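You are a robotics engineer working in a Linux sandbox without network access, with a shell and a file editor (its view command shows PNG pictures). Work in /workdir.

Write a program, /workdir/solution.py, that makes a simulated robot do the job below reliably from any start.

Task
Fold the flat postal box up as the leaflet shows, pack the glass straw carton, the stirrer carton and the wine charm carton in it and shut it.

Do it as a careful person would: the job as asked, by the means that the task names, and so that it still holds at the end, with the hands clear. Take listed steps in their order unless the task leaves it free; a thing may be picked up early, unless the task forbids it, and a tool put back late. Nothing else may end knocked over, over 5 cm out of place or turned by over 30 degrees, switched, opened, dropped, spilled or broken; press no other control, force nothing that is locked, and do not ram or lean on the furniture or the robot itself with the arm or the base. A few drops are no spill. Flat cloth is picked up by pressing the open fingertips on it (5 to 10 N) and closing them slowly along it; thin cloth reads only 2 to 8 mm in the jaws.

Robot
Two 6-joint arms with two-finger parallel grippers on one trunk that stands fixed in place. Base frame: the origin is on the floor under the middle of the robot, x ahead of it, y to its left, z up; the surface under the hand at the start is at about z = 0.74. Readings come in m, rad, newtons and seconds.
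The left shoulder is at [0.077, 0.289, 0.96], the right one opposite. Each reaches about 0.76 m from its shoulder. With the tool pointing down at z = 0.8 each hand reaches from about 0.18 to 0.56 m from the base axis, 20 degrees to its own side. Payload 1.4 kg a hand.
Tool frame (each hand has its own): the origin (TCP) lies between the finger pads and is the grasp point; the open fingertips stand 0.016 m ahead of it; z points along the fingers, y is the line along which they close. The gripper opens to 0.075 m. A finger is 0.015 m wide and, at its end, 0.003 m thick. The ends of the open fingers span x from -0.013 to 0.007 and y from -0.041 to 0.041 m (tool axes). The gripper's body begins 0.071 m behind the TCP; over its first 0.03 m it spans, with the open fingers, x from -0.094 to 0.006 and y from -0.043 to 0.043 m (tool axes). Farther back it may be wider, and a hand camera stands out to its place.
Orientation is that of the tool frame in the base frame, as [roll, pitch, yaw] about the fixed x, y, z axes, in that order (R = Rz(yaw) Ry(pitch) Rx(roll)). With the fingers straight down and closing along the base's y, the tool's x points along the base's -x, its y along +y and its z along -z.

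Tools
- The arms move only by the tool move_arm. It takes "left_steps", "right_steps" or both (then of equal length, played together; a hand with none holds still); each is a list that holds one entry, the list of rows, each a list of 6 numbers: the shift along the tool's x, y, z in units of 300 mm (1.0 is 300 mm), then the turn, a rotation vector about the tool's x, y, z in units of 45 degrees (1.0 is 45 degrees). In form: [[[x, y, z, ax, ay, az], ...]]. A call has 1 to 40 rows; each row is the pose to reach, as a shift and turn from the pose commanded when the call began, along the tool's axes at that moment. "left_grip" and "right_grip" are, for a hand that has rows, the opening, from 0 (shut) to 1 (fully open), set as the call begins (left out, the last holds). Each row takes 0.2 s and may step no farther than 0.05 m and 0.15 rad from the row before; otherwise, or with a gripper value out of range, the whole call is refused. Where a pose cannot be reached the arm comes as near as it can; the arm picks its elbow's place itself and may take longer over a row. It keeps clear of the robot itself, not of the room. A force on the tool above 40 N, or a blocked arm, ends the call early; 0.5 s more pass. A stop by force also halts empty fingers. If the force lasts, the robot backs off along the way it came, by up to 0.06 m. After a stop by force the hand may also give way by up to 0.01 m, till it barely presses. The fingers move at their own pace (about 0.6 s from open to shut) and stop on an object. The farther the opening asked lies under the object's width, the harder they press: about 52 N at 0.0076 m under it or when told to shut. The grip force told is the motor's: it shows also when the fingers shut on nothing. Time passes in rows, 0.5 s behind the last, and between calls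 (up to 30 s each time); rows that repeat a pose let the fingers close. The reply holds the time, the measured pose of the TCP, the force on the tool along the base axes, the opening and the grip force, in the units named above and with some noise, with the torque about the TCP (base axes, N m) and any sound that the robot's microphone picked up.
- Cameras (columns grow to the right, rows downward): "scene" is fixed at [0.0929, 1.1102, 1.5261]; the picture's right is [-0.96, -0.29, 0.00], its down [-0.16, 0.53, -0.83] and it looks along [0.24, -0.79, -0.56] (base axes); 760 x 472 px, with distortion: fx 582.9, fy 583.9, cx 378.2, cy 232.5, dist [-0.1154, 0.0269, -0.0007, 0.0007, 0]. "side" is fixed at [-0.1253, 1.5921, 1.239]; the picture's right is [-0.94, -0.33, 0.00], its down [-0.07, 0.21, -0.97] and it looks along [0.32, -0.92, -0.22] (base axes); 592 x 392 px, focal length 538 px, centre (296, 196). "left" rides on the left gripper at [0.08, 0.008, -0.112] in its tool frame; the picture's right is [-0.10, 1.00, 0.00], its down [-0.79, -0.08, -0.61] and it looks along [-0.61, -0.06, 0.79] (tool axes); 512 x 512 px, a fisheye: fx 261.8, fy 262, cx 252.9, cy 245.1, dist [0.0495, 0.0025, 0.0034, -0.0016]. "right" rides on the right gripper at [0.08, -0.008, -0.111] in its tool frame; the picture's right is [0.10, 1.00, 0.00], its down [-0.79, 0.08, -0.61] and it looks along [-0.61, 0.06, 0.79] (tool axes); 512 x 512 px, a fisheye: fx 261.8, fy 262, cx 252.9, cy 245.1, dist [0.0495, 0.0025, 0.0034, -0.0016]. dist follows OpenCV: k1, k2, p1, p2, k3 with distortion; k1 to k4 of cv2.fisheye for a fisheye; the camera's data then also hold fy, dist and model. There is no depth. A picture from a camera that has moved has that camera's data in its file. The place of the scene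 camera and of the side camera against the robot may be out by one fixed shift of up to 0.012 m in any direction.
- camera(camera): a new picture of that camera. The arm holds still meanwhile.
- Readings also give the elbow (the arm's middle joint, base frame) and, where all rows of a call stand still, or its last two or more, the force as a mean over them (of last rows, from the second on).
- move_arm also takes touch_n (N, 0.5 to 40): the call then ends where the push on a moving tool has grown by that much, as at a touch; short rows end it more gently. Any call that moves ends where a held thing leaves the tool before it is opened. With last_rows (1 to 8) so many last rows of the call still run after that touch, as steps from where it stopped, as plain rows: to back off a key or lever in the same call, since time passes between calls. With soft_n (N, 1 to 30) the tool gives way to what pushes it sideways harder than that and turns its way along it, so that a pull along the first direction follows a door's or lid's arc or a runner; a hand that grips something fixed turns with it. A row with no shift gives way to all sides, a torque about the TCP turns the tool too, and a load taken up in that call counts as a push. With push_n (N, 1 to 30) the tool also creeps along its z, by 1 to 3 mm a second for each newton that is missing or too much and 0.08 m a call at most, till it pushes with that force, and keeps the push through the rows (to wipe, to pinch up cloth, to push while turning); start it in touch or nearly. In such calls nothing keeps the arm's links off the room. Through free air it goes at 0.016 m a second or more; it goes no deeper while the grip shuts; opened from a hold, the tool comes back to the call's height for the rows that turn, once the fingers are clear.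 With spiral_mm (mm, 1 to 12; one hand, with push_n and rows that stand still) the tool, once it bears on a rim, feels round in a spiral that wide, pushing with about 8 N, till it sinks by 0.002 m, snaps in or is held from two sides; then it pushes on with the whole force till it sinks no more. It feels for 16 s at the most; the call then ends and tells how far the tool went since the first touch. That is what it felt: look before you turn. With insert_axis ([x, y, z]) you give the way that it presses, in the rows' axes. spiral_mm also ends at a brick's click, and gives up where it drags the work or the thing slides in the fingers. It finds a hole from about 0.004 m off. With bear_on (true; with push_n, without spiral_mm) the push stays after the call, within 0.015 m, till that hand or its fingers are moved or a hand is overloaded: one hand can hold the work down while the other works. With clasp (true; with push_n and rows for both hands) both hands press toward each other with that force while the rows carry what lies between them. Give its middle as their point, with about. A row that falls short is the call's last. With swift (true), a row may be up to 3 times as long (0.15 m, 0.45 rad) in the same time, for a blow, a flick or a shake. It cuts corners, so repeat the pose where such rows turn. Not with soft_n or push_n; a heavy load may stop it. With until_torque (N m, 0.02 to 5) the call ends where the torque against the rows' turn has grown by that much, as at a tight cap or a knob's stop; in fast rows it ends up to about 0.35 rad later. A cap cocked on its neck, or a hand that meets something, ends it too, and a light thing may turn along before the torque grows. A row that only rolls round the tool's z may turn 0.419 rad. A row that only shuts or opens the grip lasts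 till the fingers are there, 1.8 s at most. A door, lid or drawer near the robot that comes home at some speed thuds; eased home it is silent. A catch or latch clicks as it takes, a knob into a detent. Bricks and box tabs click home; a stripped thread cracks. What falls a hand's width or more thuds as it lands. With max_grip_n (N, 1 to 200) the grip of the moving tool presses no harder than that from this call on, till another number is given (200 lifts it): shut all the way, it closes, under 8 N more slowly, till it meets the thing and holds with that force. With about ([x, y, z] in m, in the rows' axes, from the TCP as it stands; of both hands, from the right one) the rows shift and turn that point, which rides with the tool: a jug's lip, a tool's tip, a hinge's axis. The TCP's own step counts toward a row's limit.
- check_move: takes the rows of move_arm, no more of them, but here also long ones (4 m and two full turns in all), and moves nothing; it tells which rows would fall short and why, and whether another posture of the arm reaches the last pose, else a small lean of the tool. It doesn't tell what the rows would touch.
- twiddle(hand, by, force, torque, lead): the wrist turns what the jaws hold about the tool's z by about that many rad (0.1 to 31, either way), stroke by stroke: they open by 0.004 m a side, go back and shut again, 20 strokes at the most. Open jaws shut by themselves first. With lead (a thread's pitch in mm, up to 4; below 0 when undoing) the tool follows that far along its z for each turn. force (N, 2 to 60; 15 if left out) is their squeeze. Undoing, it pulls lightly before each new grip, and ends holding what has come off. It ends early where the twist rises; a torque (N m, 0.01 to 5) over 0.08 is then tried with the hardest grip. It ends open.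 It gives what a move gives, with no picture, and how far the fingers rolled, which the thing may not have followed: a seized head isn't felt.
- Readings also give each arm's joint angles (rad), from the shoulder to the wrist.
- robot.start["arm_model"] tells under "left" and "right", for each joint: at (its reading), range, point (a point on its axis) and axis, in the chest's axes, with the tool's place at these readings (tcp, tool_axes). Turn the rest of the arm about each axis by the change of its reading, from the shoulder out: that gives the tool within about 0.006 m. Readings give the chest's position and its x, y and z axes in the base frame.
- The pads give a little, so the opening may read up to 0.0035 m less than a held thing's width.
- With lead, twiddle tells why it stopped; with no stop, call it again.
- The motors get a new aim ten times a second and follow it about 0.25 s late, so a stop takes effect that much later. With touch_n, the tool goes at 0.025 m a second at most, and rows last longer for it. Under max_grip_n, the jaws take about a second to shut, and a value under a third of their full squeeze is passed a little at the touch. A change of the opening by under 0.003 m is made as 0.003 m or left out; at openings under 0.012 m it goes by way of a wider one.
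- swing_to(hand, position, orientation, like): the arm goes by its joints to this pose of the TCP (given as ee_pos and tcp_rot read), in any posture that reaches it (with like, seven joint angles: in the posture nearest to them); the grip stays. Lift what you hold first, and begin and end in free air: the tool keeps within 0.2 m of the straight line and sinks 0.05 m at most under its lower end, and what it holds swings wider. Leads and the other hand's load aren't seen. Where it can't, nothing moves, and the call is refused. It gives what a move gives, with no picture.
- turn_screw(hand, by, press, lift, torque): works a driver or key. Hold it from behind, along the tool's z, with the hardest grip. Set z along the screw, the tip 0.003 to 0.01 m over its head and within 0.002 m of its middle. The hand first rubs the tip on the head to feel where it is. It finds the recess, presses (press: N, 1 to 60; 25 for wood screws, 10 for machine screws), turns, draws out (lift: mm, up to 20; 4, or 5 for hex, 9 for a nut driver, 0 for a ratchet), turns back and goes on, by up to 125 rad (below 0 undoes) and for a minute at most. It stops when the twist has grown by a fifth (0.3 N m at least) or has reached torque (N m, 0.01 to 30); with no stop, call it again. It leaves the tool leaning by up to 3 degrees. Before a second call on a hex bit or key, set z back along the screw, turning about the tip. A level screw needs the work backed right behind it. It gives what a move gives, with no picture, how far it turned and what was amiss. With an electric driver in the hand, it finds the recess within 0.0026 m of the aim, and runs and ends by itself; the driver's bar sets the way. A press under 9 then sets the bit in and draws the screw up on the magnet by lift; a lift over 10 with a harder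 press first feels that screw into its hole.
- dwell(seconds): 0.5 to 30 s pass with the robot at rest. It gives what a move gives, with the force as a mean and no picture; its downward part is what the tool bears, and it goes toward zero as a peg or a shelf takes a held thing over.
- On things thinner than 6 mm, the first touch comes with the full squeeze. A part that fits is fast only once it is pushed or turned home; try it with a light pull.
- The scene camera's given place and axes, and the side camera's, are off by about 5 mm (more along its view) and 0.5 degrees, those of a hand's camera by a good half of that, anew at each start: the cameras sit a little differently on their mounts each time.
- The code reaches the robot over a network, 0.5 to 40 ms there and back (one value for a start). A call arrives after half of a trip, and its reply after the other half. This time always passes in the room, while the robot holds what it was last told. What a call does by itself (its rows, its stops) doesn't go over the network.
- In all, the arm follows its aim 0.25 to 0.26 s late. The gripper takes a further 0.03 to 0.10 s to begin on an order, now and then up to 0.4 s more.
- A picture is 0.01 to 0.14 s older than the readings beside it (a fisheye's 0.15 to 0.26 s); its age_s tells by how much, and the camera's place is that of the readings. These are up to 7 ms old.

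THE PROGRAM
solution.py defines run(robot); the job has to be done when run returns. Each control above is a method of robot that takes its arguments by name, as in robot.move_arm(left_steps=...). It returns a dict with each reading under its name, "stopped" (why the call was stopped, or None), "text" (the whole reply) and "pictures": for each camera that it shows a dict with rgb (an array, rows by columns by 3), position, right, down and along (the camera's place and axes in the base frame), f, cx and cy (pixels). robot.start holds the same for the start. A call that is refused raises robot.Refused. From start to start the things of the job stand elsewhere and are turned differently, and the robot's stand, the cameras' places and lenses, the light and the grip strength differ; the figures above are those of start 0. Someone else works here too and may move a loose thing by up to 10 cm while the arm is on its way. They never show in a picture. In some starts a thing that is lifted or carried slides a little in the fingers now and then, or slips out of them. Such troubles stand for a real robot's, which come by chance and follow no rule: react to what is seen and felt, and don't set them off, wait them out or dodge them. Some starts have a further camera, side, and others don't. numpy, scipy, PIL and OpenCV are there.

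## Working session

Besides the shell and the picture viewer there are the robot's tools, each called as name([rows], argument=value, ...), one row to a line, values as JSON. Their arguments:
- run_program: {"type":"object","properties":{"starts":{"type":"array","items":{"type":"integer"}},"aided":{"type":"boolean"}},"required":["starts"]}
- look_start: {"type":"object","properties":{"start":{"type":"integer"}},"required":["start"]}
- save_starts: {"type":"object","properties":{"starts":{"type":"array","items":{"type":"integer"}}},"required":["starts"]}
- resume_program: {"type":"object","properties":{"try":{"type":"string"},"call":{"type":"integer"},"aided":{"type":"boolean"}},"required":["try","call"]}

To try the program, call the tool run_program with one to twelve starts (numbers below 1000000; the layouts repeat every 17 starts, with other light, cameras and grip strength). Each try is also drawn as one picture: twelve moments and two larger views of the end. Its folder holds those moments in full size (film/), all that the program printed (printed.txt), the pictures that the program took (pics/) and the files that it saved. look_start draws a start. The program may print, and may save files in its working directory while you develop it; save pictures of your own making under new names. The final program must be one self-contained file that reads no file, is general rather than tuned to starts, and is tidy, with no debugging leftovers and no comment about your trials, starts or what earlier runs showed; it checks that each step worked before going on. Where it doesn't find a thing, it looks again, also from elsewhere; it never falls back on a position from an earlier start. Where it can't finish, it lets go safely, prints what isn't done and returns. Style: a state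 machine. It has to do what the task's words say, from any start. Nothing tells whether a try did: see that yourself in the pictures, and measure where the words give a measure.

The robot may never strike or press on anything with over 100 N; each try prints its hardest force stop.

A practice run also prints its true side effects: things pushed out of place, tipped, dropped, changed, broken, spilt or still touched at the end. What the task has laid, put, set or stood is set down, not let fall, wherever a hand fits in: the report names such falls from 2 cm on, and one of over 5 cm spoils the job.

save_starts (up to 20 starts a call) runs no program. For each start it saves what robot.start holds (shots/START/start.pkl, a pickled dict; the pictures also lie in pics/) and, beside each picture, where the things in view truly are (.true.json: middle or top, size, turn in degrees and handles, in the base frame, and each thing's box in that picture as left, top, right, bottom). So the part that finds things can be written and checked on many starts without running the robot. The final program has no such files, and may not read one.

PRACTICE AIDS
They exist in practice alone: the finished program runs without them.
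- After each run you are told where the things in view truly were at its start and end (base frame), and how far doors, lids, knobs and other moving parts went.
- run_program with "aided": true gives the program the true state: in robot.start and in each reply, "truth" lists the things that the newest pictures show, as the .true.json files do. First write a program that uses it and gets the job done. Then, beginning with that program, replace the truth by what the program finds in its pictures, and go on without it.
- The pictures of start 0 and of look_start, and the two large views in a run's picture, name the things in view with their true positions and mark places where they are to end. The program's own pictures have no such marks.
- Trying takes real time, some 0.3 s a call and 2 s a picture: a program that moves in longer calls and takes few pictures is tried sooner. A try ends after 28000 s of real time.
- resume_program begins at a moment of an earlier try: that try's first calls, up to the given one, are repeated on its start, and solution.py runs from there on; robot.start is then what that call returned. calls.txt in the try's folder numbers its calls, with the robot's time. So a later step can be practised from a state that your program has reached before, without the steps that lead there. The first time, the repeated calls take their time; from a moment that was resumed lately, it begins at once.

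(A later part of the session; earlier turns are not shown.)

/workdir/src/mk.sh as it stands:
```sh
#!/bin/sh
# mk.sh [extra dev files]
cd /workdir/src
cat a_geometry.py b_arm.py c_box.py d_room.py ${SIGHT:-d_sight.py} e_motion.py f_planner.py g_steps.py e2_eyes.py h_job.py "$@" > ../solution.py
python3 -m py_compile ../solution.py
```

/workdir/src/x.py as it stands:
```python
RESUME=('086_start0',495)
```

```bash
cd /workdir/src; cat e_motion.py e2_eyes.py stub.py truth.py aid.py
```

```text
# ======================================================================== motion

PARK = {hand: Way([0.37, 0.08 + 0.31 * side, 1.03], about(Y, -20) @ DOWN) for hand, side in SIDE.items()}


def rows_between(start, end):
    """Commanded poses from start to end, each within what one row may do."""
    change = inverse(start) @ end
    shift, turn = change[:3, 3], rotation_vector(change[:3, :3])
    count = int(max(norm(shift) / 0.048, norm(turn) / 0.145)) + 1
    return [start @ nudge(np.r_[shift, turn] * (k + 1) / count) for k in range(count)]


def row_of(change):
    return np.r_[change[:3, 3] / 0.3, rotation_vector(change[:3, :3]) / (np.pi / 4)].tolist()


class Hands:
    """Moves the two arms: round what stands on the table, and against the card with a given force."""

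    def __init__(self, robot, scene):
        self.robot, self.scene, self.arms = robot, scene, scene.arms
        self.time, self.heard = robot.start['time'], ''
        self.random = np.random.default_rng(0)

    def __getitem__(self, hand):
        return self.arms[hand]

    def call(self, control, **arguments):
        try:
            reply = getattr(self.robot, control)(**arguments)
        except self.robot.Refused as refusal:
            raise Trouble(f'{control} was refused: {refusal}') from refusal
        self.time = reply['time']
        self.heard += str(reply.get('heard', ''))
        for arm in self.arms.values():
            arm.read(reply)
        return reply

    def wait(self, seconds):
        self.call('dwell', seconds=seconds)

    def picture(self, camera):
        return self.robot.camera(camera=camera)['pictures'][camera]

    def move(self, paths, grips=None, step=0.025, turn=0.1, sense=None, **options):
        """Take each hand through its list of ways; `grips` are openings that are set as the move begins."""
        commands = {}
        for hand, ways in paths.items():
            arm, poses = self[hand], [self[hand].command]
            for goal in ways:
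                for way in arm.way.steps_to(goal, step, turn):
                    poses += rows_between(poses[-1], arm.aim(way, sense))
            commands[hand] = poses[1:]
        self.play(commands, grips or {}, options)

    def play(self, commands, grips, options):
        """Send commanded poses to the robot. A panel that leaves the jaws is no reason to stop."""
        while commands:
            count = max(map(len, commands.values()))
            commands = {hand: poses + poses[-1:] * (count - len(poses)) for hand, poses in commands.items()}
            arguments, done = dict(options), min(count, 40)
            for hand, poses in commands.items():
                arguments[hand + '_steps'] = [[row_of(row) for row in inverse(self[hand].command) @ poses[:done]]]
                self[hand].command = poses[done - 1]
                if hand in grips:
                    self[hand].grip = grips[hand]
                    arguments[hand + '_grip'] = grips[hand] / WIDE
            reply, grips = self.call('move_arm', **arguments), {}
            stopped = reply['stopped'] or ''
            if 'left the tool' in stopped and not self.scene.carried:
                done = min(int(re.search(r'row (\d+)', stopped)[1]), done) - 1
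                commands = {hand: commands[hand][done:] if hand in commands else [arm.command]
                            for hand, arm in self.arms.items()}
                for hand, arm in self.arms.items():
                    arm.command, arm.adrift = arm.reading, True
                    commands[hand][:1] = rows_between(arm.reading, commands[hand][0])
                continue
            self.check(reply)
            commands = {hand: poses[done:] for hand, poses in commands.items() if done < count}

    def check(self, reply):
        """Raise Trouble if the call was stopped or an arm fell well short of a row."""
        if reply['stopped']:
            for arm in self.arms.values():
                arm.forget_aim()
            raise Trouble(reply['stopped'])
        for shift, turn in re.findall(r'short by ([\d.]+) m and ([\d.]+) rad', reply['text']):
            for arm in self.arms.values():
                arm.adrift = True
            if float(shift) > 0.02 or float(turn) > 0.12:
                raise Trouble('an arm fell short of its way')

    def grip(self, hand, opening, force=200):
        self.play({hand: [self[hand].command] * 3}, {hand: opening}, {'max_grip_n': force})

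    def settle(self, hand):
        """Give the arm its aim outright, since shifts from an unknown command would keep its error."""
        arm = self[hand]
        command = arm.aim(arm.way)
        like = np.insert(arm.joints, 2, 0).tolist()
        orientation = Rotation.from_matrix(command[:3, :3]).as_euler('xyz').tolist()
        reply = self.call('swing_to', hand=hand, position=command[:3, 3].tolist(), orientation=orientation, like=like)
        arm.command, arm.adrift = command, False
        self.check(reply)

    def route(self, hand, goal, opening):
        """Ways to the goal that keep clear of the box, the other arm and everything else."""
        scene, start = self.scene, self[hand].way
        other, panels = self[OTHER[hand]].balls, scene.box @ panel_poses(scene.angles)

        def clearance(joints):
            balls, radii = arm_balls(hand, joints, opening), RADII
            between_arms = apart(balls, other) - 0.015
            if scene.carried:
                load = apply(links_at(hand, joints).tool, scene.carried.balls)
                balls, radii = np.hstack([balls, load]), np.r_[RADII, [0.015] * load.shape[1]]
            gaps = np.minimum(panel_gaps(balls, panels).min(1), np.minimum(scene.room.gaps(balls), balls[..., 2] - TABLE))
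            return np.minimum((gaps - radii).min(1), between_arms), balls[:, 0]

        def raised(way, shift):
            return np.clip(solve_arm(hand, way.shifted(shift).tool)[0], LIMITS[0] + 0.08, LIMITS[1] - 0.08)

        def detours():
            yield []
            park = raised(PARK[hand], NOTHING)
            for height in (0.05, 0.11, 0.18):
                first, last = raised(start, UP * height), raised(goal, UP * height)
                yield from ([first], [last], [first, last], [first, park, last])
            for k in range(150):
                shifts = self.random.normal([0, 0.04 * SIDE[hand], 0.1], 0.06, (2, 3))
                yield [raised(start, shifts[0])] + [park] * (k % 2) + [raised(goal, shifts[1])]

        ends = solve_arm(hand, np.array([start.tool, goal.tool]))[0]
        end_gaps, end_tips = clearance(ends)
        for detour in detours():
            corners, path = [ends[0], *detour, ends[1]], []
            for a, b in zip(corners, corners[1:]):
                count = int(np.abs((b - a) * [1.5, 1.5, 1.3, 1, 1, 0.6]).max() / 0.07) + 1
                path += list(np.linspace(a, b, count + 1)[1:])
            gaps, tips = clearance(np.array(path))
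            needed = np.minimum(0.022, (end_gaps + 0.2 * cdist(tips, end_tips)).min(1)) - 0.003
            if (gaps >= needed).all():
                tools = links_at(hand, np.array(path)).tool
                return [Way(apply(tool, goal.at), tool[:3, :3], at=goal.at) for tool in tools]
        raise Trouble(f'there is no free way for the {hand} arm')

    def travel(self, hand, goal, opening=None):
        arm = self[hand]
        if opening is not None and opening < arm.grip:
            self.grip(hand, opening)
        grips = {} if opening in (None, arm.grip) else {hand: opening}
        ways = self.route(hand, goal, max(arm.opening, opening or 0))
        self.move({hand: ways}, grips, step=0.04, turn=0.14)
        if arm.adrift:
            self.settle(hand)

    def park(self, hand):
        if norm(self[hand].way.tool - PARK[hand].tool).max() > 0.002:
            self.travel(hand, PARK[hand])

    def press(self, hand, way):
        """Come down on a way from above, gently, and then push with its force."""
        above = [way.shifted(UP * height) for height in (0.012, 0.005, 0.001)]
        self.move({hand: above + [way.pushing(-UP * 3), way]})

    def lift(self, hand, height=0.06):
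        way = self[hand].way.shifted()
        self.move({hand: [way, way, way.shifted(UP * height)]})

    def follow(self, hand, stops, leeway, step=0.008):
        """Go through the stops, and make up for the arm's give by up to `leeway` along each of the box's axes."""
        arm, axes, ahead = self[hand], self.scene.box[:3, :3], np.zeros(3)
        for stop in stops:
            most = np.array(leeway(stop))
            for attempt in range(5):
                ahead = np.clip(ahead, -most, most)
                grips = {} if stop.opening == arm.grip else {hand: stop.opening}
                self.move({hand: [stop.way.adjusted(axes @ ahead)]}, grips, step=step)
                error = (arm.point - stop.way.point) @ axes
                ahead -= 0.7 * error
                if norm(error[most > 0.01]) < 0.004 + 0.001 * attempt:
                    break

    def push_round(self, hand, stops, name, step=0.006, keep=0.6, most=8):
        """Turn a panel through the stops, in steps from where the hand has got to, with the force that it takes.

        Returns whether the hand came to the end without slipping off.
        """
        arm, ways = self[hand], [stop.way for stop in stops]
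        normals = [self.scene.box[:3, :3] @ hinge(name, stop.angles).normal for stop in stops]
        marks = np.cumsum([0] + [norm(b.point - apply(a.tool, b.at)) for a, b in zip(ways, ways[1:])])
        end = marks[-1]

        def place(distance):
            position = np.interp(distance, marks, np.arange(len(ways)))
            i = min(int(position), len(ways) - 2)
            share = position - i
            return ways[i].toward(ways[i + 1], share), unit(normals[i] * (1 - share) + normals[i + 1] * share)

        aim, extra, offset = 0, 0, NOTHING
        for count in range(int(end / step * 1.6) + 12):
            way, normal = place(aim)
            before, after = place(min(aim, end - 0.002) - 0.004)[0], place(aim + 0.002)[0]
            tangent = unit(after.point - apply(before.tool, after.at))
            sense = (solve_arm(hand, after.tool)[0] - solve_arm(hand, before.tool)[0]) / 0.002 if count else None
            self.move({hand: [way.adjusted(offset, normal * extra)]}, step=step * 1.5, sense=sense)
            lag = (way.point - arm.point) @ tangent
            aside = arm.point - way.point + lag * tangent
            if norm(aside) > 0.016 or lag < -0.025:
                return False
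            if aim == end and lag < 0.003:
                return True
            if count:
                stiffness = 1 / ((jacobian(hand, arm.joints)[:, :3] @ normal) ** 2 / STIFFNESS).sum()
                extra = np.clip(extra + 0.6 * max(200, stiffness) * lag, -3, most)
            offset, aim = aside * keep, min(max(aim - lag, 0) + step, end)
        return False


# ======================================================================== looking

class Eyes:
    """Takes the hand cameras to where they see what is in question, and hands their pictures to the scene."""

    def __init__(self, hands, scene):
        self.hands, self.scene = hands, scene

    def look(self, camera):
        return self.scene.see(camera, self.hands.picture(camera))

    def viewpoints(self, hand, target):
        """Ways in which the hand points at the target from free air, with their joints and a rating of their room."""
        scene, leans = self.scene, product(range(0, 360, 30), (8, 24, 40), range(0, 360, 45))
        ways = [Way(target, lean(*angles)).withdrawn(distance) for angles in leans for distance in (0.13, 0.19)]
        joints, margins = solve_arm(hand, np.array([way.tool for way in ways]))
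        numbers = np.flatnonzero(margins > 0.15)
        balls = arm_balls(hand, joints[numbers], WIDE)
        gaps = np.minimum(panel_gaps(balls, scene.box @ panel_poses(scene.angles)).min(1), scene.room.gaps(balls))
        gaps = np.minimum((gaps - RADII).min(1), apart(balls, self.hands[OTHER[hand]].balls) - 0.02)
        numbers = numbers[gaps > 0.03]
        return [ways[number] for number in numbers], joints[numbers]

    def view(self, hand, target):
        """Look at the target from a slant, without a long way for the arm."""
        ways, joints = self.viewpoints(hand, target)
        if ways:
            slants = [norm(unit(apply(way.tool, LENS) - target)[:2]) for way in ways]
            scores = np.minimum(slants, 0.65) * 3 - norm(joints - self.hands[hand].joints) * 0.5
            self.hands.travel(hand, ways[scores.argmax()], WIDE)
            self.hands.wait(0.5)
            self.look(hand)

    def inspect(self, names):
        """See how these panels stand."""
        middles = [apply(panel_pose(name, self.scene.angles), [*PANELS[name].outline.mean(0), 0]) for name in names]
        target = apply(self.scene.box, np.mean(middles, 0))
        for hand in sorted(SIDE, key=lambda hand: norm(self.hands[hand].point - target)):
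            self.view(hand, target)

    def confirm(self, hand):
        """Look from where the hand stands, to be sure that the box is still where the plan has it."""
        before = place_of(self.scene.box)
        self.hands.wait(0.5)
        self.look(hand)
        if effort(before, place_of(self.scene.box)) > 0.02:
            raise Trouble('the box has been moved')

    def survey(self):
        for hand in SIDE:
            self.hands.park(hand)
            self.look(hand)

    def confirm_carton(self, hand, carton):
        self.hands.wait(0.5)
        self.look(hand)

    def inspect_carton(self, carton):
        self.inspect(['floor'])


LENS=np.array([0.08,0,-0.112])
class Carton:
    def __init__(s,name,size): s.name,s.size,s.pose=name,np.array(size),None
Load=namedtuple('Load','carton grip balls')
class Scene:
    def __init__(s,start):
        s.arms={h:Arm(h,start) for h in SIDE}; s.carried=None; s.angles={n:0. for n in HINGES}; s.box=np.eye(4)
        s.cartons=[Carton('glass straw carton',(0.125,0.04,0.019)),Carton('stirrer carton',(0.115,0.034,0.018)),Carton('wine charm carton',(0.075,0.045,0.02))]
    def expect(s,angles): EVENTS.append(('expect',dict(angles))); s.angles.update(angles)
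    def put(s,place): EVENTS.append(('put',place)); s.box=on_table(place)
    def holds(s,c): return (np.abs(apply(inverse(s.box),c.pose[:3,3]))<[0.07,0.1,0.03]).all()
    def slots_for(s,c): return [[(0.007,0)],[(0.003,-0.05)],[(0.003,0.054)]][s.cartons.index(c)]
    def pick_up(s,c,grip): s.carried=Load(c,grip,apply(inverse(grip.tool),[[x*c.size[0],y*c.size[1],0.01] for x in (-0.4,0,0.4) for y in (-0.3,0.3)]))
    def put_down(s,way): s.carried.carton.pose=way.tool@inverse(s.carried.grip.tool); s.carried=None
    def see(s,camera,picture):
        record(s,camera,picture); s.cheat()
    def cheat(s):
        T=SPY.seen; s.box=on_table(true_place(T)); s.angles.update(true_angles(SPY.now))
        for c in s.cartons:
            if c.name in T and 'size' in T[c.name]: c.pose=pose(np.array(T[c.name]['centre'])-UP*c.size[2]/2,about(UP,T[c.name]['yaw']))
        s.room=true_room(T,[c.name for c in s.cartons if s.holds(c) or s.carried and s.carried.carton is c])
# ---- development only: the true state
LONG={'front wall':'front','wall top':'top','inner wall':'inner','left side':'side_l','right side':'side_r','left front ear':'ear_lf','right front ear':'ear_rf','left back ear':'ear_lb','right back ear':'ear_rb','back wall':'back','lid':'lid','left lid wing':'wing_l','right lid wing':'wing_r','lid flap':'flap'}
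def true_angles(T): return {LONG[n[16:]]:t['now'] for n,t in T.items() if 'now' in t and n[16:] in LONG}
def true_place(T):
    b=T['flat postal box']; P=[(0,0)];Q=[b['centre'][:2]]
    for n,p in {'left side':(0,0.1015),'right side':(0,-0.1015),'front wall':(-0.0766,0),'back wall':(0.0766,0)}.items():
        if 'flat postal box '+n in T: P.append(p);Q.append(T['flat postal box '+n]['pivot'][:2])
    P=np.array(P)@[1,1j];Q=np.array(Q)@[1,1j]; a=np.radians(b['yaw']+90)
    if len(P)>3: a=np.angle(((Q-Q.mean())*np.conj(P-P.mean())).sum())
    c=Q.mean()-np.exp(1j*a)*P.mean()
    return np.array([c.real,c.imag,np.degrees(a)])
def true_room(T,skip=()):
    cells=Room.cells(); taken=np.zeros(Room.SHAPE,bool); T=dict(T)
    if 'white order tray' not in T and 'stirrer carton' in T:
        C=[t for n,t in T.items() if 'carton' in n and 'size' in t]; T['white order tray']=dict(centre=np.mean([t['centre'] for t in C],0)-UP*0.007,yaw=C[0]['yaw'],size=[0.18,0.24,0.012])
    for n,t in T.items():
        if ('carton' in n and 'size' in t or 'tray' in n) and n not in skip:
            taken|=(np.abs((cells-t['centre'])@about(UP,t['yaw']))<np.array(t['size'])/2+0.003).all(-1)
    return Room(taken,[0,0.22])
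# ---- development only
import pickle,time,glob,traceback
np.set_printoptions(precision=3,suppress=True,linewidth=200)
LOG=open('log.txt','w'); EVENTS=[]; SNAPS={}
def log(*a): print(*a,file=LOG,flush=True)
def short(angles,names=None): return ' '.join(f'{n}={a:.0f}' for n,a in angles.items() if (n in names if names else abs(a)>0.6))
class Spy:
    def __init__(s,robot): s.robot,s.start,s.Refused=robot,robot.start,robot.Refused; s.calls=0; s.seen={}; s.rec=[]; s.note(robot.start,'start',{})
    def note(s,r,name,a):
        s.last=r; s.now={t['name']:t for t in r.get('truth') or []}; s.seen.update(s.now)
        if name not in ('start','camera'):
            A=JOB.scene.arms; s.rec.append(dict(call=s.calls,name=name,time=r['time'],angles=true_angles(s.now),place=true_place(s.now) if 'flat postal box' in s.now else None,box=JOB.scene.box,
              ways={h:vars(A[h].way) for h in SIDE},points={h:A[h].point for h in SIDE},r={k:v for k,v in r.items() if k not in('pictures','truth','text')}))
        for k in r:
            if k=='heard' or 'reach' in k or 'leant' in k or k=='stopped' and r[k]: log(f'   [{s.calls}] {k[:22]}: {str(r[k])[:110]}')
    def __getattr__(s,name):
        def call(**a):
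            s.calls+=1; r=getattr(s.robot,name)(**a); s.note(r,name,a); return r
        return call
def record(scene,camera,picture):
    p=dict(picture); p['rgb']=cv2.imencode('.png',np.ascontiguousarray(p['rgb'][...,::-1]))[1]
    EVENTS.append(('see',camera,p,dict(call=SPY.calls,truth=dict(SPY.now),seen=dict(SPY.seen),arms={h:{k:v for k,v in vars(a).items() if k!='way'} for h,a in scene.arms.items()},carried=bool(scene.carried))))
def plain(o):
    if isinstance(o,(Arm,Way,Room,Scene,Carton)): return ('@',type(o).__name__,plain(vars(o))) if not isinstance(o,Room) else ('@','Room',{'distances':o.distances.astype(np.float16),'edge':o.edge})
    if type(o) is dict: return {k:plain(v) for k,v in o.items()}
    if type(o) is list: return [plain(v) for v in o]
    return o
def revive(o):
    if type(o) is tuple and len(o)==3 and isinstance(o[0],str) and o[0]=='@':
        x=object.__new__(globals()[o[1]]); vars(x).update(revive(o[2]))
        if o[1]=='Room': x.distances=x.distances.astype(float)
        return x
    if type(o) is dict: return {k:revive(v) for k,v in o.items()}
    if type(o) is list: return [revive(v) for v in o]
    return o
def spy_on(cls,name,before=None,after=None):
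    f=getattr(cls,name)
    def g(self,*a,**k):
        if before: before(self,*a,**k)
        r=f(self,*a,**k)
        if after: after(self,r,*a,**k)
        return r
    g.__name__=name; setattr(cls,name,g)
def planned(job,plan,make):
    R=job.scene.box[:3,:3]; z=lambda st:next(iter(st.path(job.scene).values()))[0].way.axes[:,2]@R
    log(f'  plan {plan.score:.2f} {plan.worker.hand} z{np.round(z(plan.worker),1)} share {plan.worker.share:.1f}',f'hold {np.round(apply(inverse(job.scene.box),plan.holder.path(job.scene)["hold"][0].way.point)[:2],2)} {plan.holder.share:.1f}' if plan.holder else '','at',place_of(job.scene.box))
def peak(first,names):
    return ' '.join(f"{n}^{max([k['angles'][n] for k in SPY.rec if k['call']>first and n in k['angles']],default=-1):.0f}" for n in names)
MARK=[0]
def counted(job,what,most): MARK[0]=SPY.calls; log(f'[{SPY.calls}] t={job.hands.time:.0f} cpu={time.process_time():.0f} {what}')
def released(job,r,plan,expected): log('  ->',peak(MARK[0],expected),'| true',short(true_angles(SPY.seen),expected),'| seen',short(job.angles,expected))
spy_on(Job,'prepare',after=planned); spy_on(Job,'count',counted); spy_on(Job,'release',after=released)
spy_on(Job,'slide',after=lambda job,r,places:log('  slid toward',places[-1],'now',place_of(job.scene.box)))
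spy_on(Hands,'push_round',after=lambda h,r,*a,**k:r or log('  slipped',SPY.calls))
STATES=['survey','fold_sides','fold_ears','fold_front','latch_front','fold_wings','fold_back','fold_flap','pack','shut','finish']
class Enough(BaseException): pass
def snap(name):
    def before(job):
        if SPY.calls not in SNAPS: SNAPS[SPY.calls]=dict(state=name,scene=plain(job.scene),tries=dict(job.tries),seen=dict(SPY.seen))
        if name==globals().get('UNTIL'): raise Enough
    return before
for _n in STATES: spy_on(Job,_n,snap(_n))
def run(robot):
    global SPY,JOB
    SPY=Spy(robot); JOB=job=Job(SPY); state=None
    try:
        if 'RESUME' in globals():
            k=pickle.load(open(f'/workdir/runs/{RESUME[0]}/snaps.pkl','rb'))[RESUME[1]]; SPY.calls=RESUME[1]; SPY.seen={**k['seen'],**SPY.seen}
            arms=job.scene.arms; old=revive(k['scene']); arms.update(old.arms); vars(job.scene).update(vars(old)); job.scene.arms=arms; job.survey=getattr(job,k['state'])
        elif hasattr(job.scene,'cheat'):
            p=robot.start['left_ee_pos'][0]; st=min({'0':0.3169,'13':0.2718,'9':0.2532}.items(),key=lambda kv:abs(kv[1]-p))[0]; job.scene.cheat()
            for h,a in job.scene.arms.items(): a.faults=np.array(CAL[st,h]); a.forget_aim()
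        experiment(job) if 'experiment' in globals() else job.run()
    except Enough: log('enough')
    except Exception: log(traceback.format_exc()[-900:])
    finally:
        log(f'end [{SPY.calls}] t={job.hands.time:.0f} cpu={time.process_time():.0f}',short(true_angles(SPY.seen)))
        for n,o in dict(events=EVENTS,snaps=SNAPS,rec=SPY.rec).items(): pickle.dump(o,open(n+'.pkl','wb'))
```

```bash
cd /workdir/src; cat h_job.py; echo "" > x.py; SIGHT=stub.py ./mk.sh truth.py ../dev/calfix.py aid.py x.py; cat ../dev/calfix.py | cut -c1-200
```

```text
# ======================================================================== the job

class Job:
    """The state machine. Each state checks what is seen, does one step if need be, and names the next state."""

    def __init__(self, robot):
        self.scene = Scene(robot.start)
        self.hands = Hands(robot, self.scene)
        self.eyes = Eyes(self.hands, self.scene)
        self.tries = Counter()

    @property
    def angles(self):
        return self.scene.angles

    # ---- the states

    def survey(self):
        self.eyes.survey()
        return self.fold_sides

    def fold_sides(self):
        if max(self.angles[name] for name in SIDES) < 45:
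            self.make_handle()
            return self.fold_sides
        for name in sorted(SIDES, key=self.angles.get):
            if self.angles[name] < 17:
                self.lift_edge(name)
            elif self.angles[name] < 84:
                self.sweep(name)
            else:
                continue
            return self.fold_sides
        return self.fold_ears

    def fold_ears(self):
        for name in EARS:
            if self.angles[name] < 88:
                self.bend(name, partial(ear_bending, name))
                return self.fold_ears
        return self.fold_front

    def fold_front(self):
        if self.angles['top'] + self.angles['inner'] > 165:
            return self.latch_front
        if self.angles['front'] < 9:
            self.bend('front', front_tipping)
        else:
            self.roll_front()
        return self.fold_front

    def latch_front(self):
        presses = self.tries['seating the front wall']
        if presses and self.hands.heard.count('click') >= 2 or presses > 2:
            return self.fold_wings
        self.seat_front()
        return self.fold_front

    def fold_wings(self):
        for name in WINGS:
            if self.angles[name] < 17:
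                self.lift_edge(name)
            elif self.angles[name] < 90:
                self.sweep(name)
            else:
                continue
            return self.fold_wings
        return self.fold_back

    def fold_back(self):
        if self.angles['back'] > 25:
            return self.fold_flap
        self.raise_back()
        return self.fold_back

    def fold_flap(self):
        if self.angles['flap'] > 75:
            return self.pack
        self.bend('flap', flap_bending)
        return self.fold_flap

    def pack(self):
        for carton in self.scene.cartons:
            if not self.scene.holds(carton):
                self.pack_carton(carton)
                return self.pack
        return self.shut

    def shut(self):
        if self.angles['back'] + self.angles['lid'] > 173:
            return self.finish
        self.shut_lid()
        return self.shut

    def finish(self):
        for hand in SIDE:
            self.hands.park(hand)

    def run(self):
        state = self.survey
        while state:
            state = state()

    # ---- what all steps share

    def count(self, what, most):
        self.tries[what] += 1
        if self.tries[what] > most:
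            raise Trouble(f'{what} did not work')

    def prepare(self, make_step):
        """Plan a step; slide the box to a better place first if it cannot be done well where the box lies."""
        for slides_left in (3, 2, 1, 0):
            step = make_step(self.angles)
            plan = step.plan(self.scene.box, self.scene.room)
            worth = plan.score - 4 * effort(step.home, place_of(self.scene.box)) if plan else -np.inf
            if worth > 0.7 or not slides_left or max(self.angles[name] for name in SIDES) < 45:
                break
            places = better_place(step, self.scene, worth + 0.4)
            if places is None:
                break
            self.slide(places)
        if not plan:
            raise Trouble('the arms do not reach the box')
        return plan

    def hover(self, stance):
        """Go to the first stop of a stance and look from there; returns its path for what was seen."""
        first = next(iter(stance.path(self.scene).values()))[0]
        self.hands.travel(stance.hand, first.way, first.opening)
        self.eyes.confirm(stance.hand)
        return stance.path(self.scene)

    def engage(self, plan):
        """Set the holding hand on the box, if there is one, and bring the working one over its work."""
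        if plan.holder:
            self.hands.park(plan.worker.hand)
            self.hands.press(plan.holder.hand, self.hover(plan.holder)['hold'][0].way)
        else:
            self.hands.park(OTHER[plan.worker.hand])
        return plan.worker.hand, self.hover(plan.worker)

    def release(self, plan, expected):
        """Take the holding hand off, and see to what angles the panels have sprung back."""
        if plan.holder:
            self.hands.lift(plan.holder.hand)
        self.scene.expect(expected)
        self.eyes.inspect(list(expected))

    def take(self, hand, path, force=200):
        self.hands.move({hand: ways_of(path['near'])}, step=0.012)
        self.hands.grip(hand, 0, force)
        if not 0.0008 < self.hands[hand].opening < 0.005:
            raise Trouble('the jaws missed the card')

    def let_go(self, hand, path):
        self.hands.move({hand: ways_of(path['ease'])}, step=0.012)
        self.hands.grip(hand, path['ease'][0].opening)
        self.hands.move({hand: ways_of(path['leave'])}, step=0.015)

    # ---- the steps

    def slide(self, places):
        self.count('sliding the box', 30)
        stance, places = best_slide(side_grips(self.angles), places, self.scene)
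        hand, path = self.engage(Plan(0, stance, None))
        self.take(hand, path)
        grip = path['near'][0].way.within(inverse(self.scene.box))
        ways = [grip.within(box) for box in on_table(places)]
        self.hands.move({hand: [way.shifted(UP * 0.003) for way in ways[1:]] + ways[-1:]}, step=0.015, turn=0.08)
        self.scene.put(places[-1])
        self.hands.grip(hand, path['near'][0].opening)
        self.hands.move({hand: [ways[-1].withdrawn(0.05)]})
        self.eyes.inspect([stance.option.detail])

    def make_handle(self):
        """Stand one side up where the blank lies, so that the box can be taken by it."""
        def ease(name):
            steps = edge_lifting(name, self.angles), side_bending(name, {**self.angles, name: 20})
            plans = [step.plan(self.scene.box, self.scene.room) for step in steps]
            return sum(plan.score if plan else -5 for plan in plans) + self.angles[name] / 5

        name = max(SIDES, key=ease)
        if self.angles[name] < 18.5:
            self.lift_edge(name)
        else:
            self.bend(name, partial(side_bending, name))

    def lift_edge(self, name):
        self.count(f'lifting {name}', 10)
        plan = self.prepare(partial(edge_lifting, name))
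        hands, (hand, _) = self.hands, self.engage(plan)
        lift, rest = plan.worker.option.detail, max(self.angles[name], 0)

        def way(*arguments, **more):
            return lift.way(inside, *arguments, **more).within(self.scene.box)

        inside = lift.inside(0.069, rest)
        above = [way(-2.4, WIDE).shifted(UP * height) for height in (0.012, 0.005, 0.001)]
        hands.move({hand: above + [way(-2.4, WIDE, 2, -1), way(-2.4, WIDE, 14, -2)]})
        hands.grip(hand, 0, 5)
        if hands[hand].opening > 0.05:
            inside = lift.inside(hands[hand].opening, rest)
            for count, (angle, roll, opening, up) in enumerate(lift.rows(inside, rest)):
                pull = np.interp(angle, [25, 50], [6, 1.8])
                hands.move({hand: [way(roll, opening, 24 * plan.worker.share, up, pull)]}, {hand: 0},
                           max_grip_n=11 + 0.4 * (count % 2))
                if hands[hand].opening < opening - 0.012:
                    hands.grip(hand, 0.9 * WIDE)
                    break
            else:
                hands.wait(3)
        else:
            angle, roll = rest, -2.4
        hands.move({hand: [way(roll, WIDE, 3)]}, {hand: WIDE}, max_grip_n=200)
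        hands.move({hand: [way(roll, WIDE), way(roll / 2, WIDE).shifted(UP * 0.06)]})
        self.release(plan, {name: max(rest_after(angle), rest)})

    def sweep(self, name):
        self.count(f'folding {name}', 4)
        plan = self.prepare(partial(sweeping, name))
        hands, (hand, path) = self.hands, self.engage(plan)
        hands.move({hand: ways_of(path['near'], path['work'][:1])}, step=0.008)
        if not hands.push_round(hand, path['work'], name):
            hands.lift(hand)
        else:
            if path['bear']:
                self.bear_down(hand, name, ways_of(path['bear']))
            else:
                hands.wait(6)
            back = [stop.way.shifted() for stop in path['work'][-2::-1] if stop.angles[name] > 90 - 10 * (name in WINGS)]
            hands.move({hand: back + [back[-1].shifted(UP * 0.06)]})
        self.release(plan, {name: 95})

    def bear_down(self, hand, name, ways):
        """Keep a side folded over for a while, with the force that keeps the fingertip on the last way."""
        crease, outward, _, _ = hinge(name, {})

        def angle(point):
            lever = apply(inverse(self.scene.box), point) - crease
            return azimuth([lever @ outward, lever[2]]) % 360

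        share, end = 0.9, self.hands.time + 11
        self.hands.move({hand: ways[:1]}, step=0.008)
        while self.hands.time < end:
            self.hands.move({hand: [ways[-1].pushing(ways[-1].force * share)]})
            share = np.clip(share + 0.04 * (angle(ways[-1].point) + 3 - angle(self.hands[hand].point)), 0.3, 1.25)

    def bend(self, name, make_step):
        self.count(f'bending {name}', 4)
        plan = self.prepare(make_step)
        hand, path = self.engage(plan)
        self.take(hand, path)
        self.hands.move({hand: ways_of(path['work'])}, step=0.012, turn=0.08)
        self.hands.wait(8)
        self.let_go(hand, path)
        self.release(plan, {name: path['leave'][0].angles[name]})

    def roll_front(self):
        self.count('rolling the front wall', 3)
        plan = self.prepare(rolling)
        hands, (hand, path) = self.hands, self.engage(plan)
        for stop in path['near'] + path['work']:
            hands.move({hand: [stop.way]}, {hand: stop.opening}, step=0.008)
        hands.follow(hand, path['roll'], lambda stop: (0 if stop.way.torque.any() else 0.025, 0.008, 0.025), 0.005)
        last, box = path['roll'][-1].way.within(inverse(self.scene.box)), self.scene.box

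        def astride(opening):
            at = TIP - Y * np.sign(last.axes[0, 1]) * opening / 2
            return Way([-0.0781, last.point[1], 0.003], last.axes, -UP * 5, at).within(box)

        hands.move({hand: [astride(0.04)]}, step=0.005)
        hands.lift(plan.holder.hand, 0.03)
        for opening in (0.03, 0.02, 0.012):
            hands.move({hand: [astride(opening)]}, {hand: opening}, step=0.005)
        for force in (20, 30):
            hands.grip(hand, 0, force)
        hands.wait(3)
        hands.move({hand: [Way(hands[hand].point + UP * 0.002, hands[hand].way.axes, at=hands[hand].way.at)]})
        hands.grip(hand, 0.016)
        hands.grip(hand, 0.05)
        hands.lift(hand, 0.085)
        self.scene.put(place_of(box) + box[:3, 0] * 0.005)
        self.release(plan._replace(holder=None), {'front': 90, 'top': 80, 'inner': 100, 'ear_lf': 90, 'ear_rf': 90})

    def seat_front(self):
        self.count('seating the front wall', 4)
        plan = self.prepare(seating)
        hand, path = self.engage(plan)
        self.hands.press(hand, path['hold'][0].way)
        self.hands.wait(2)
        self.hands.lift(hand)
        self.release(plan, {'top': 89, 'inner': 90})

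    def raise_back(self):
        self.count('raising the back wall', 3)
        plan = self.prepare(back_raising)
        hand, path = self.engage(plan)
        self.take(hand, path, 12)
        if self.hands.push_round(hand, path['work'], 'back', step=0.015, keep=0.8, most=4):
            self.hands.wait(6)
        self.let_go(hand, path)
        self.release(plan, {'back': 38, 'lid': 0})

    def pack_carton(self, carton):
        self.count(f'packing the {carton.name}', 5)
        scene, hands = self.scene, self.hands
        choices = picking(carton, carton_grips(carton), scene).work
        fits = {hand: choices.fits(hand, scene.box, scene.room, 30) for hand in SIDE}
        ratings = {hand: rating(fit.merits, fit.rooms) for hand, fit in fits.items()}
        hand = max(SIDE, key=lambda hand: ratings[hand].max(initial=-np.inf))
        grips = [(choices.options[number].detail, score - 1) for number, score in zip(fits[hand].numbers, ratings[hand])]
        if not grips:
            raise Trouble(f'no hand reaches the {carton.name}')
        plan = self.prepare(partial(placing, hand, carton, grips, scene.slots_for(carton)))
        grip = plan.worker.option.detail
        hands.park(OTHER[hand])
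        hands.travel(hand, grip.within(carton.pose).shifted(UP * 0.08), min(carton.size[1] + 0.024, WIDE))
        self.eyes.confirm_carton(hand, carton)
        way = grip.within(carton.pose)
        hands.move({hand: [way.shifted(UP * 0.03), way.shifted(UP * 0.012)]})
        hands.move({hand: [way]}, step=0.004)
        hands.grip(hand, 0, 20)
        if abs(hands[hand].opening - carton.size[1]) > 0.005:
            raise Trouble(f'the jaws missed the {carton.name}')
        scene.pick_up(carton, grip)
        hands.move({hand: [way.shifted(UP * 0.01), way.shifted(UP * 0.08)]}, step=0.015)
        path = plan.worker.path(scene)
        hands.travel(hand, path['hover'][0].way)
        self.eyes.confirm(hand)
        path = plan.worker.path(scene)
        way = path['work'][0].way
        hands.move({hand: ways_of(path['hover'], path['near']) + [way.shifted(UP * 0.008)]}, step=0.012)
        hands.move({hand: [way, way.pushing(-UP * 3)]}, step=0.004)
        scene.put_down(way)
        hands.grip(hand, carton.size[1] + 0.005)
        hands.move({hand: [way.shifted(UP * 0.03), way.shifted(UP * 0.08)]}, step=0.012)
        self.eyes.inspect_carton(carton)

    def shut_lid(self):
        self.count('shutting the lid', 3)
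        plan = self.prepare(shutting)
        hands, guide = self.hands, plan.holder.hand
        hands.grip(guide, 0.022)
        hand, path = self.engage(plan)
        hands.move({hand: ways_of(path['near'], path['work'][:1])}, step=0.008)
        hands.follow(hand, path['work'][1:], lambda stop: (0.012, 0.01, 0.012), 0.01)
        hands.follow(hand, path['tuck'], lambda stop: (0.012, 0.01, 0.025))
        way, away = hands[guide].way, -self.scene.box[:3, 0]
        shifts = NOTHING, UP * 0.004, UP * 0.01 + away * 0.02, UP * 0.04 + away * 0.06
        hands.move({guide: [way.shifted(shift) for shift in shifts]}, step=0.01)
        hands.follow(hand, path['alone'], lambda stop: (0.012, 0.01, 0.025))
        hands.move({hand: [path['alone'][-1].way.pushing(-UP * 9)]})
        hands.wait(5)
        hands.lift(hand, 0.1)
        self.release(plan._replace(holder=None), {'back': 88, 'lid': 92, 'flap': 88})


def run(robot):
    Job(robot).run()
CAL={('0', 'left'): [0.01101, -0.00343, 0.01005, 0.03533, 0.03961, 0.00054, 0.01082, -0.00193, -0.00337, -0.00438, -0.01065, -0.00069, -0.00168, 0.00058, -0.00105, -0.00304, -0.00136, -0.00017], ('0',
```

run_program(starts=[13,9,0], aided=true)

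```text
start 13: the program ran to its end; ended at 1500 s after 864 calls; force stops 0; side effects: none; picture: runs/092_start13/film.png
truly, at the start (base frame, m): flat postal box middle [0.418, 0.089, 0.741], turned -91.0 degrees; glass straw carton middle [0.461, -0.272, 0.753], turned -100.0 degrees; flat postal box inside top [0.42, 0.089, 0.743], turned -91.0 degrees; stirrer carton middle [0.388, -0.255, 0.753], turned -103.0 degrees; wine charm carton middle [0.317, -0.239, 0.754], turned -106.0 degrees; flat postal box inner wall middle [0.256, 0.093, 0.741], turned to 0.0 degrees (shut 90.0, open 0.0); flat postal box wall top middle [0.285, 0.092, 0.741], turned to -0.0 degrees (shut 90.0, open 0.0); flat postal box front wall middle [0.315, 0.091, 0.741], turned to -0.0 degrees (shut 90.0, open 0.0); flat postal box right front ear middle [0.313, -0.037, 0.741], turned to -0.0 degrees (shut 90.0, open 0.0); flat postal box right side middle [0.416, -0.039, 0.741], turned to 0.0 degrees (shut 90.0, open 0.0); white order tray middle [0.388, -0.255, 0.746], turned -103.0 degrees; flat postal box left front ear middle [0.318, 0.219, 0.741], turned to -0.0 degrees (shut 90.0, open 0.0); flat postal box left side middle [0.421, 0.217, 0.741], turned to 0.0 degrees (shut 90.0, open 0.0); flat postal box back wall middle [0.522, 0.087, 0.741], turned to -0.0 degrees (shut 90.0, open 0.0); flat postal box right back ear middle [0.518, -0.041, 0.741], turned to 0.0 degrees (shut 90.0, open 0.0); flat postal box left back ear middle [0.524, 0.215, 0.741], turned to 0.0 degrees (shut 90.0, open 0.0)
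truly, at the end (base frame, m): flat postal box middle [0.361, 0.141, 0.741], turned 1.0 degrees; glass straw carton middle [0.359, 0.145, 0.752], turned -89.0 degrees; flat postal box inside top [0.361, 0.143, 0.743], turned 1.0 degrees; stirrer carton middle [0.406, 0.143, 0.752], turned -90.0 degrees; wine charm carton middle [0.304, 0.142, 0.753], turned -89.0 degrees; white order tray middle [0.388, -0.255, 0.746], turned -103.0 degrees; flat postal box back wall middle [0.359, 0.219, 0.768], turned to 88.0 degrees (shut 90.0, open 0.0); flat postal box right back ear middle [0.431, 0.215, 0.767], turned to 92.4 degrees (shut 90.0, open 0.0); flat postal box left back ear middle [0.287, 0.212, 0.768], turned to 92.0 degrees (shut 90.0, open 0.0); flat postal box lid middle [0.361, 0.148, 0.792], turned to 94.3 degrees (shut 90.0, open 0.0); flat postal box right lid wing middle [0.455, 0.148, 0.771], turned to 96.8 degrees (shut 90.0, open 0.0); flat postal box left lid wing middle [0.267, 0.143, 0.772], turned to 100.3 degrees (shut 90.0, open 0.0); flat postal box right side middle [0.462, 0.144, 0.768], turned to 91.0 degrees (shut 90.0, open 0.0); flat postal box wall top middle [0.363, 0.068, 0.795], turned to 85.9 degrees (shut 90.0, open 0.0); flat postal box left side middle [0.259, 0.139, 0.768], turned to 89.8 degrees (shut 90.0, open 0.0); flat postal box front wall middle [0.363, 0.065, 0.768], turned to 89.5 degrees (shut 90.0, open 0.0)
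truly, parts that move: flat postal box inner wall turns from 90 (shut) to 0 (open) degrees: 0 at the start, 0 to 108.2 on the way, 93.3 at the end; flat postal box wall top turns from 90 (shut) to 0 (open) degrees: -0 at the start, -0.3 to 98.7 on the way, 85.9 at the end; flat postal box front wall turns from 90 (shut) to 0 (open) degrees: -0 at the start, -1.2 to 90.7 on the way, 89.5 at the end; flat postal box right front ear turns from 90 (shut) to 0 (open) degrees: -0 at the start, -71.8 to 161 on the way, 89.6 at the end; flat postal box right side turns from 90 (shut) to 0 (open) degrees: 0 at the start, 0 to 159.1 on the way, 91 at the end; flat postal box left front ear turns from 90 (shut) to 0 (open) degrees: -0 at the start, -75 to 160.5 on the way, 89.6 at the end; flat postal box left side turns from 90 (shut) to 0 (open) degrees: 0 at the start, 0 to 160.1 on the way, 89.8 at the end; flat postal box back wall turns from 90 (shut) to 0 (open) degrees: -0 at the start, -1.6 to 90.6 on the way, 88 at the end

start 9: the program ran to its end; ended at 304 s after 167 calls; force stops 1, the hardest at 40 N; side effects: postal box is still touched; picture: runs/092_start9/film.png
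truly, at the start (base frame, m): flat postal box middle [0.425, 0.162, 0.741], turned -11.0 degrees; glass straw carton middle [0.324, -0.163, 0.753], turned 88.0 degrees; flat postal box inside top [0.425, 0.164, 0.743], turned -11.0 degrees; stirrer carton middle [0.399, -0.17, 0.753], turned 85.0 degrees; wine charm carton middle [0.472, -0.176, 0.754], turned 82.0 degrees; white order tray middle [0.399, -0.17, 0.746], turned 85.0 degrees; flat postal box inner wall middle [0.393, 0.003, 0.741], turned to 0.0 degrees (shut 90.0, open 0.0); flat postal box wall top middle [0.399, 0.032, 0.741], turned to -0.0 degrees (shut 90.0, open 0.0); flat postal box left front ear middle [0.279, 0.086, 0.741], turned to -0.0 degrees (shut 90.0, open 0.0); flat postal box front wall middle [0.405, 0.061, 0.741], turned to -0.0 degrees (shut 90.0, open 0.0); flat postal box left side middle [0.299, 0.187, 0.741], turned to 0.0 degrees (shut 90.0, open 0.0); flat postal box right front ear middle [0.531, 0.037, 0.741], turned to -0.0 degrees (shut 90.0, open 0.0); flat postal box left back ear middle [0.319, 0.288, 0.741], turned to 0.0 degrees (shut 90.0, open 0.0); flat postal box back wall middle [0.444, 0.264, 0.741], turned to -0.0 degrees (shut 90.0, open 0.0); flat postal box right side middle [0.55, 0.138, 0.741], turned to 0.0 degrees (shut 90.0, open 0.0); flat postal box left lid wing middle [0.349, 0.386, 0.741], turned to 0.0 degrees (shut 90.0, open 0.0)
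truly, at the end (base frame, m): flat postal box middle [0.381, 0.154, 0.741], turned -60.0 degrees; glass straw carton middle [0.324, -0.163, 0.753], turned 88.0 degrees; flat postal box inside top [0.383, 0.155, 0.743], turned -60.0 degrees; stirrer carton middle [0.399, -0.17, 0.753], turned 85.0 degrees; wine charm carton middle [0.472, -0.176, 0.754], turned 82.0 degrees; flat postal box right side middle [0.445, 0.044, 0.749], turned to 16.1 degrees (shut 90.0, open 0.0); flat postal box right back ear middle [0.533, 0.095, 0.749], turned to 0.4 degrees (shut 90.0, open 0.0); flat postal box right front ear middle [0.356, -0.007, 0.749], turned to 0.2 degrees (shut 90.0, open 0.0); flat postal box back wall middle [0.471, 0.205, 0.742], turned to 0.0 degrees (shut 90.0, open 0.0); flat postal box front wall middle [0.292, 0.103, 0.742], turned to 0.5 degrees (shut 90.0, open 0.0); flat postal box wall top middle [0.266, 0.088, 0.742], turned to -0.1 degrees (shut 90.0, open 0.0); flat postal box right lid wing middle [0.617, 0.154, 0.742], turned to 0.4 degrees (shut 90.0, open 0.0); flat postal box inner wall middle [0.24, 0.073, 0.742], turned to -0.1 degrees (shut 90.0, open 0.0); white order tray middle [0.399, -0.17, 0.746], turned 85.0 degrees; flat postal box lid middle [0.556, 0.254, 0.742], turned to -0.1 degrees (shut 90.0, open 0.0); flat postal box left side middle [0.325, 0.253, 0.765], turned to 60.9 degrees (shut 90.0, open 0.0)
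truly, parts that move: flat postal box inner wall turns from 90 (shut) to 0 (open) degrees: 0 at the start, -0.1 to 0 on the way, -0.1 at the end; flat postal box wall top turns from 90 (shut) to 0 (open) degrees: -0 at the start, -0.1 to -0 on the way, -0.1 at the end; flat postal box left front ear turns from 90 (shut) to 0 (open) degrees: -0 at the start, -0.1 to -0 on the way, -0.1 at the end; flat postal box front wall turns from 90 (shut) to 0 (open) degrees: -0 at the start, -0 to 0.5 on the way, 0.5 at the end; flat postal box left side turns from 90 (shut) to 0 (open) degrees: 0 at the start, 0 to 106.4 on the way, 60.9 at the end; flat postal box right front ear turns from 90 (shut) to 0 (open) degrees: -0 at the start, -0 to 0.2 on the way, 0.2 at the end; flat postal box left back ear turns from 90 (shut) to 0 (open) degrees: 0 at the start, 0 to 0.1 on the way, 0 at the end; flat postal box back wall turns from 90 (shut) to 0 (open) degrees: -0 at the start, -0 to 0.2 on the way, 0 at the end

start 0: the program ran to its end; ended at 61 s after 37 calls; force stops 1, the hardest at 40 N; side effects: none; picture: runs/092_start0/film.png
truly, at the start (base frame, m): flat postal box middle [0.393, 0.166, 0.741], turned -92.0 degrees; glass straw carton middle [0.25, -0.158, 0.753], turned 71.0 degrees; flat postal box inside top [0.395, 0.166, 0.743], turned -92.0 degrees; stirrer carton middle [0.319, -0.185, 0.753], turned 68.0 degrees; wine charm carton middle [0.387, -0.213, 0.754], turned 65.0 degrees; white order tray middle [0.319, -0.185, 0.746], turned 68.0 degrees; flat postal box front wall middle [0.29, 0.169, 0.741], turned to -0.0 degrees (shut 90.0, open 0.0); flat postal box wall top middle [0.26, 0.17, 0.741], turned to -0.0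 degrees (shut 90.0, open 0.0); flat postal box right front ear middle [0.287, 0.041, 0.741], turned to -0.0 degrees (shut 90.0, open 0.0); flat postal box inner wall middle [0.231, 0.171, 0.741], turned to 0.0 degrees (shut 90.0, open 0.0); flat postal box right side middle [0.39, 0.038, 0.741], turned to 0.0 degrees (shut 90.0, open 0.0); flat postal box left front ear middle [0.295, 0.297, 0.741], turned to -0.0 degrees (shut 90.0, open 0.0); flat postal box back wall middle [0.497, 0.162, 0.741], turned to -0.0 degrees (shut 90.0, open 0.0); flat postal box left side middle [0.397, 0.294, 0.741], turned to 0.0 degrees (shut 90.0, open 0.0); flat postal box right back ear middle [0.492, 0.035, 0.741], turned to 0.0 degrees (shut 90.0, open 0.0); flat postal box left back ear middle [0.5, 0.29, 0.741], turned to 0.0 degrees (shut 90.0, open 0.0)
truly, at the end (base frame, m): flat postal box middle [0.394, 0.162, 0.741], turned -92.0 degrees; glass straw carton middle [0.25, -0.158, 0.753], turned 71.0 degrees; flat postal box inside top [0.395, 0.162, 0.743], turned -92.0 degrees; stirrer carton middle [0.319, -0.185, 0.753], turned 68.0 degrees; wine charm carton middle [0.387, -0.213, 0.754], turned 65.0 degrees; flat postal box left side middle [0.397, 0.29, 0.745], turned to 7.6 degrees (shut 90.0, open 0.0); flat postal box left front ear middle [0.295, 0.292, 0.745], turned to -0.0 degrees (shut 90.0, open 0.0); flat postal box left back ear middle [0.5, 0.286, 0.745], turned to 0.2 degrees (shut 90.0, open 0.0); flat postal box front wall middle [0.29, 0.165, 0.742], turned to 0.1 degrees (shut 90.0, open 0.0); flat postal box back wall middle [0.497, 0.159, 0.742], turned to 0.1 degrees (shut 90.0, open 0.0); flat postal box wall top middle [0.261, 0.165,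 0.742], turned to -0.0 degrees (shut 90.0, open 0.0); flat postal box inner wall middle [0.231, 0.166, 0.742], turned to -0.0 degrees (shut 90.0, open 0.0); flat postal box left lid wing middle [0.602, 0.273, 0.742], turned to 0.1 degrees (shut 90.0, open 0.0); flat postal box lid middle [0.595, 0.156, 0.742], turned to -0.2 degrees (shut 90.0, open 0.0); flat postal box right side middle [0.39, 0.034, 0.742], turned to 0.0 degrees (shut 90.0, open 0.0); flat postal box right front ear middle [0.288, 0.037, 0.742], turned to 0.2 degrees (shut 90.0, open 0.0)
truly, parts that move: flat postal box front wall turns from 90 (shut) to 0 (open) degrees: -0 at the start, -0 to 0.3 on the way, 0.1 at the end; flat postal box wall top turns from 90 (shut) to 0 (open) degrees: -0 at the start, -0 to -0 on the way, -0 at the end; flat postal box right front ear turns from 90 (shut) to 0 (open) degrees: -0 at the start, -0 to 0.2 on the way, 0.2 at the end; flat postal box inner wall turns from 90 (shut) to 0 (open) degrees: 0 at the start, 0 to 0 on the way, -0 at the end; flat postal box right side turns from 90 (shut) to 0 (open) degrees: 0 at the start, 0 to 0 on the way, 0 at the end; flat postal box left front ear turns from 90 (shut) to 0 (open) degrees: -0 at the start, -0 to -0 on the way, -0 at the end; flat postal box back wall turns from 90 (shut) to 0 (open) degrees: -0 at the start, -0 to 0.1 on the way, 0.1 at the end; flat postal box left side turns from 90 (shut) to 0 (open) degrees: 0 at the start, 0 to 26 on the way, 7.6 at the end
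```

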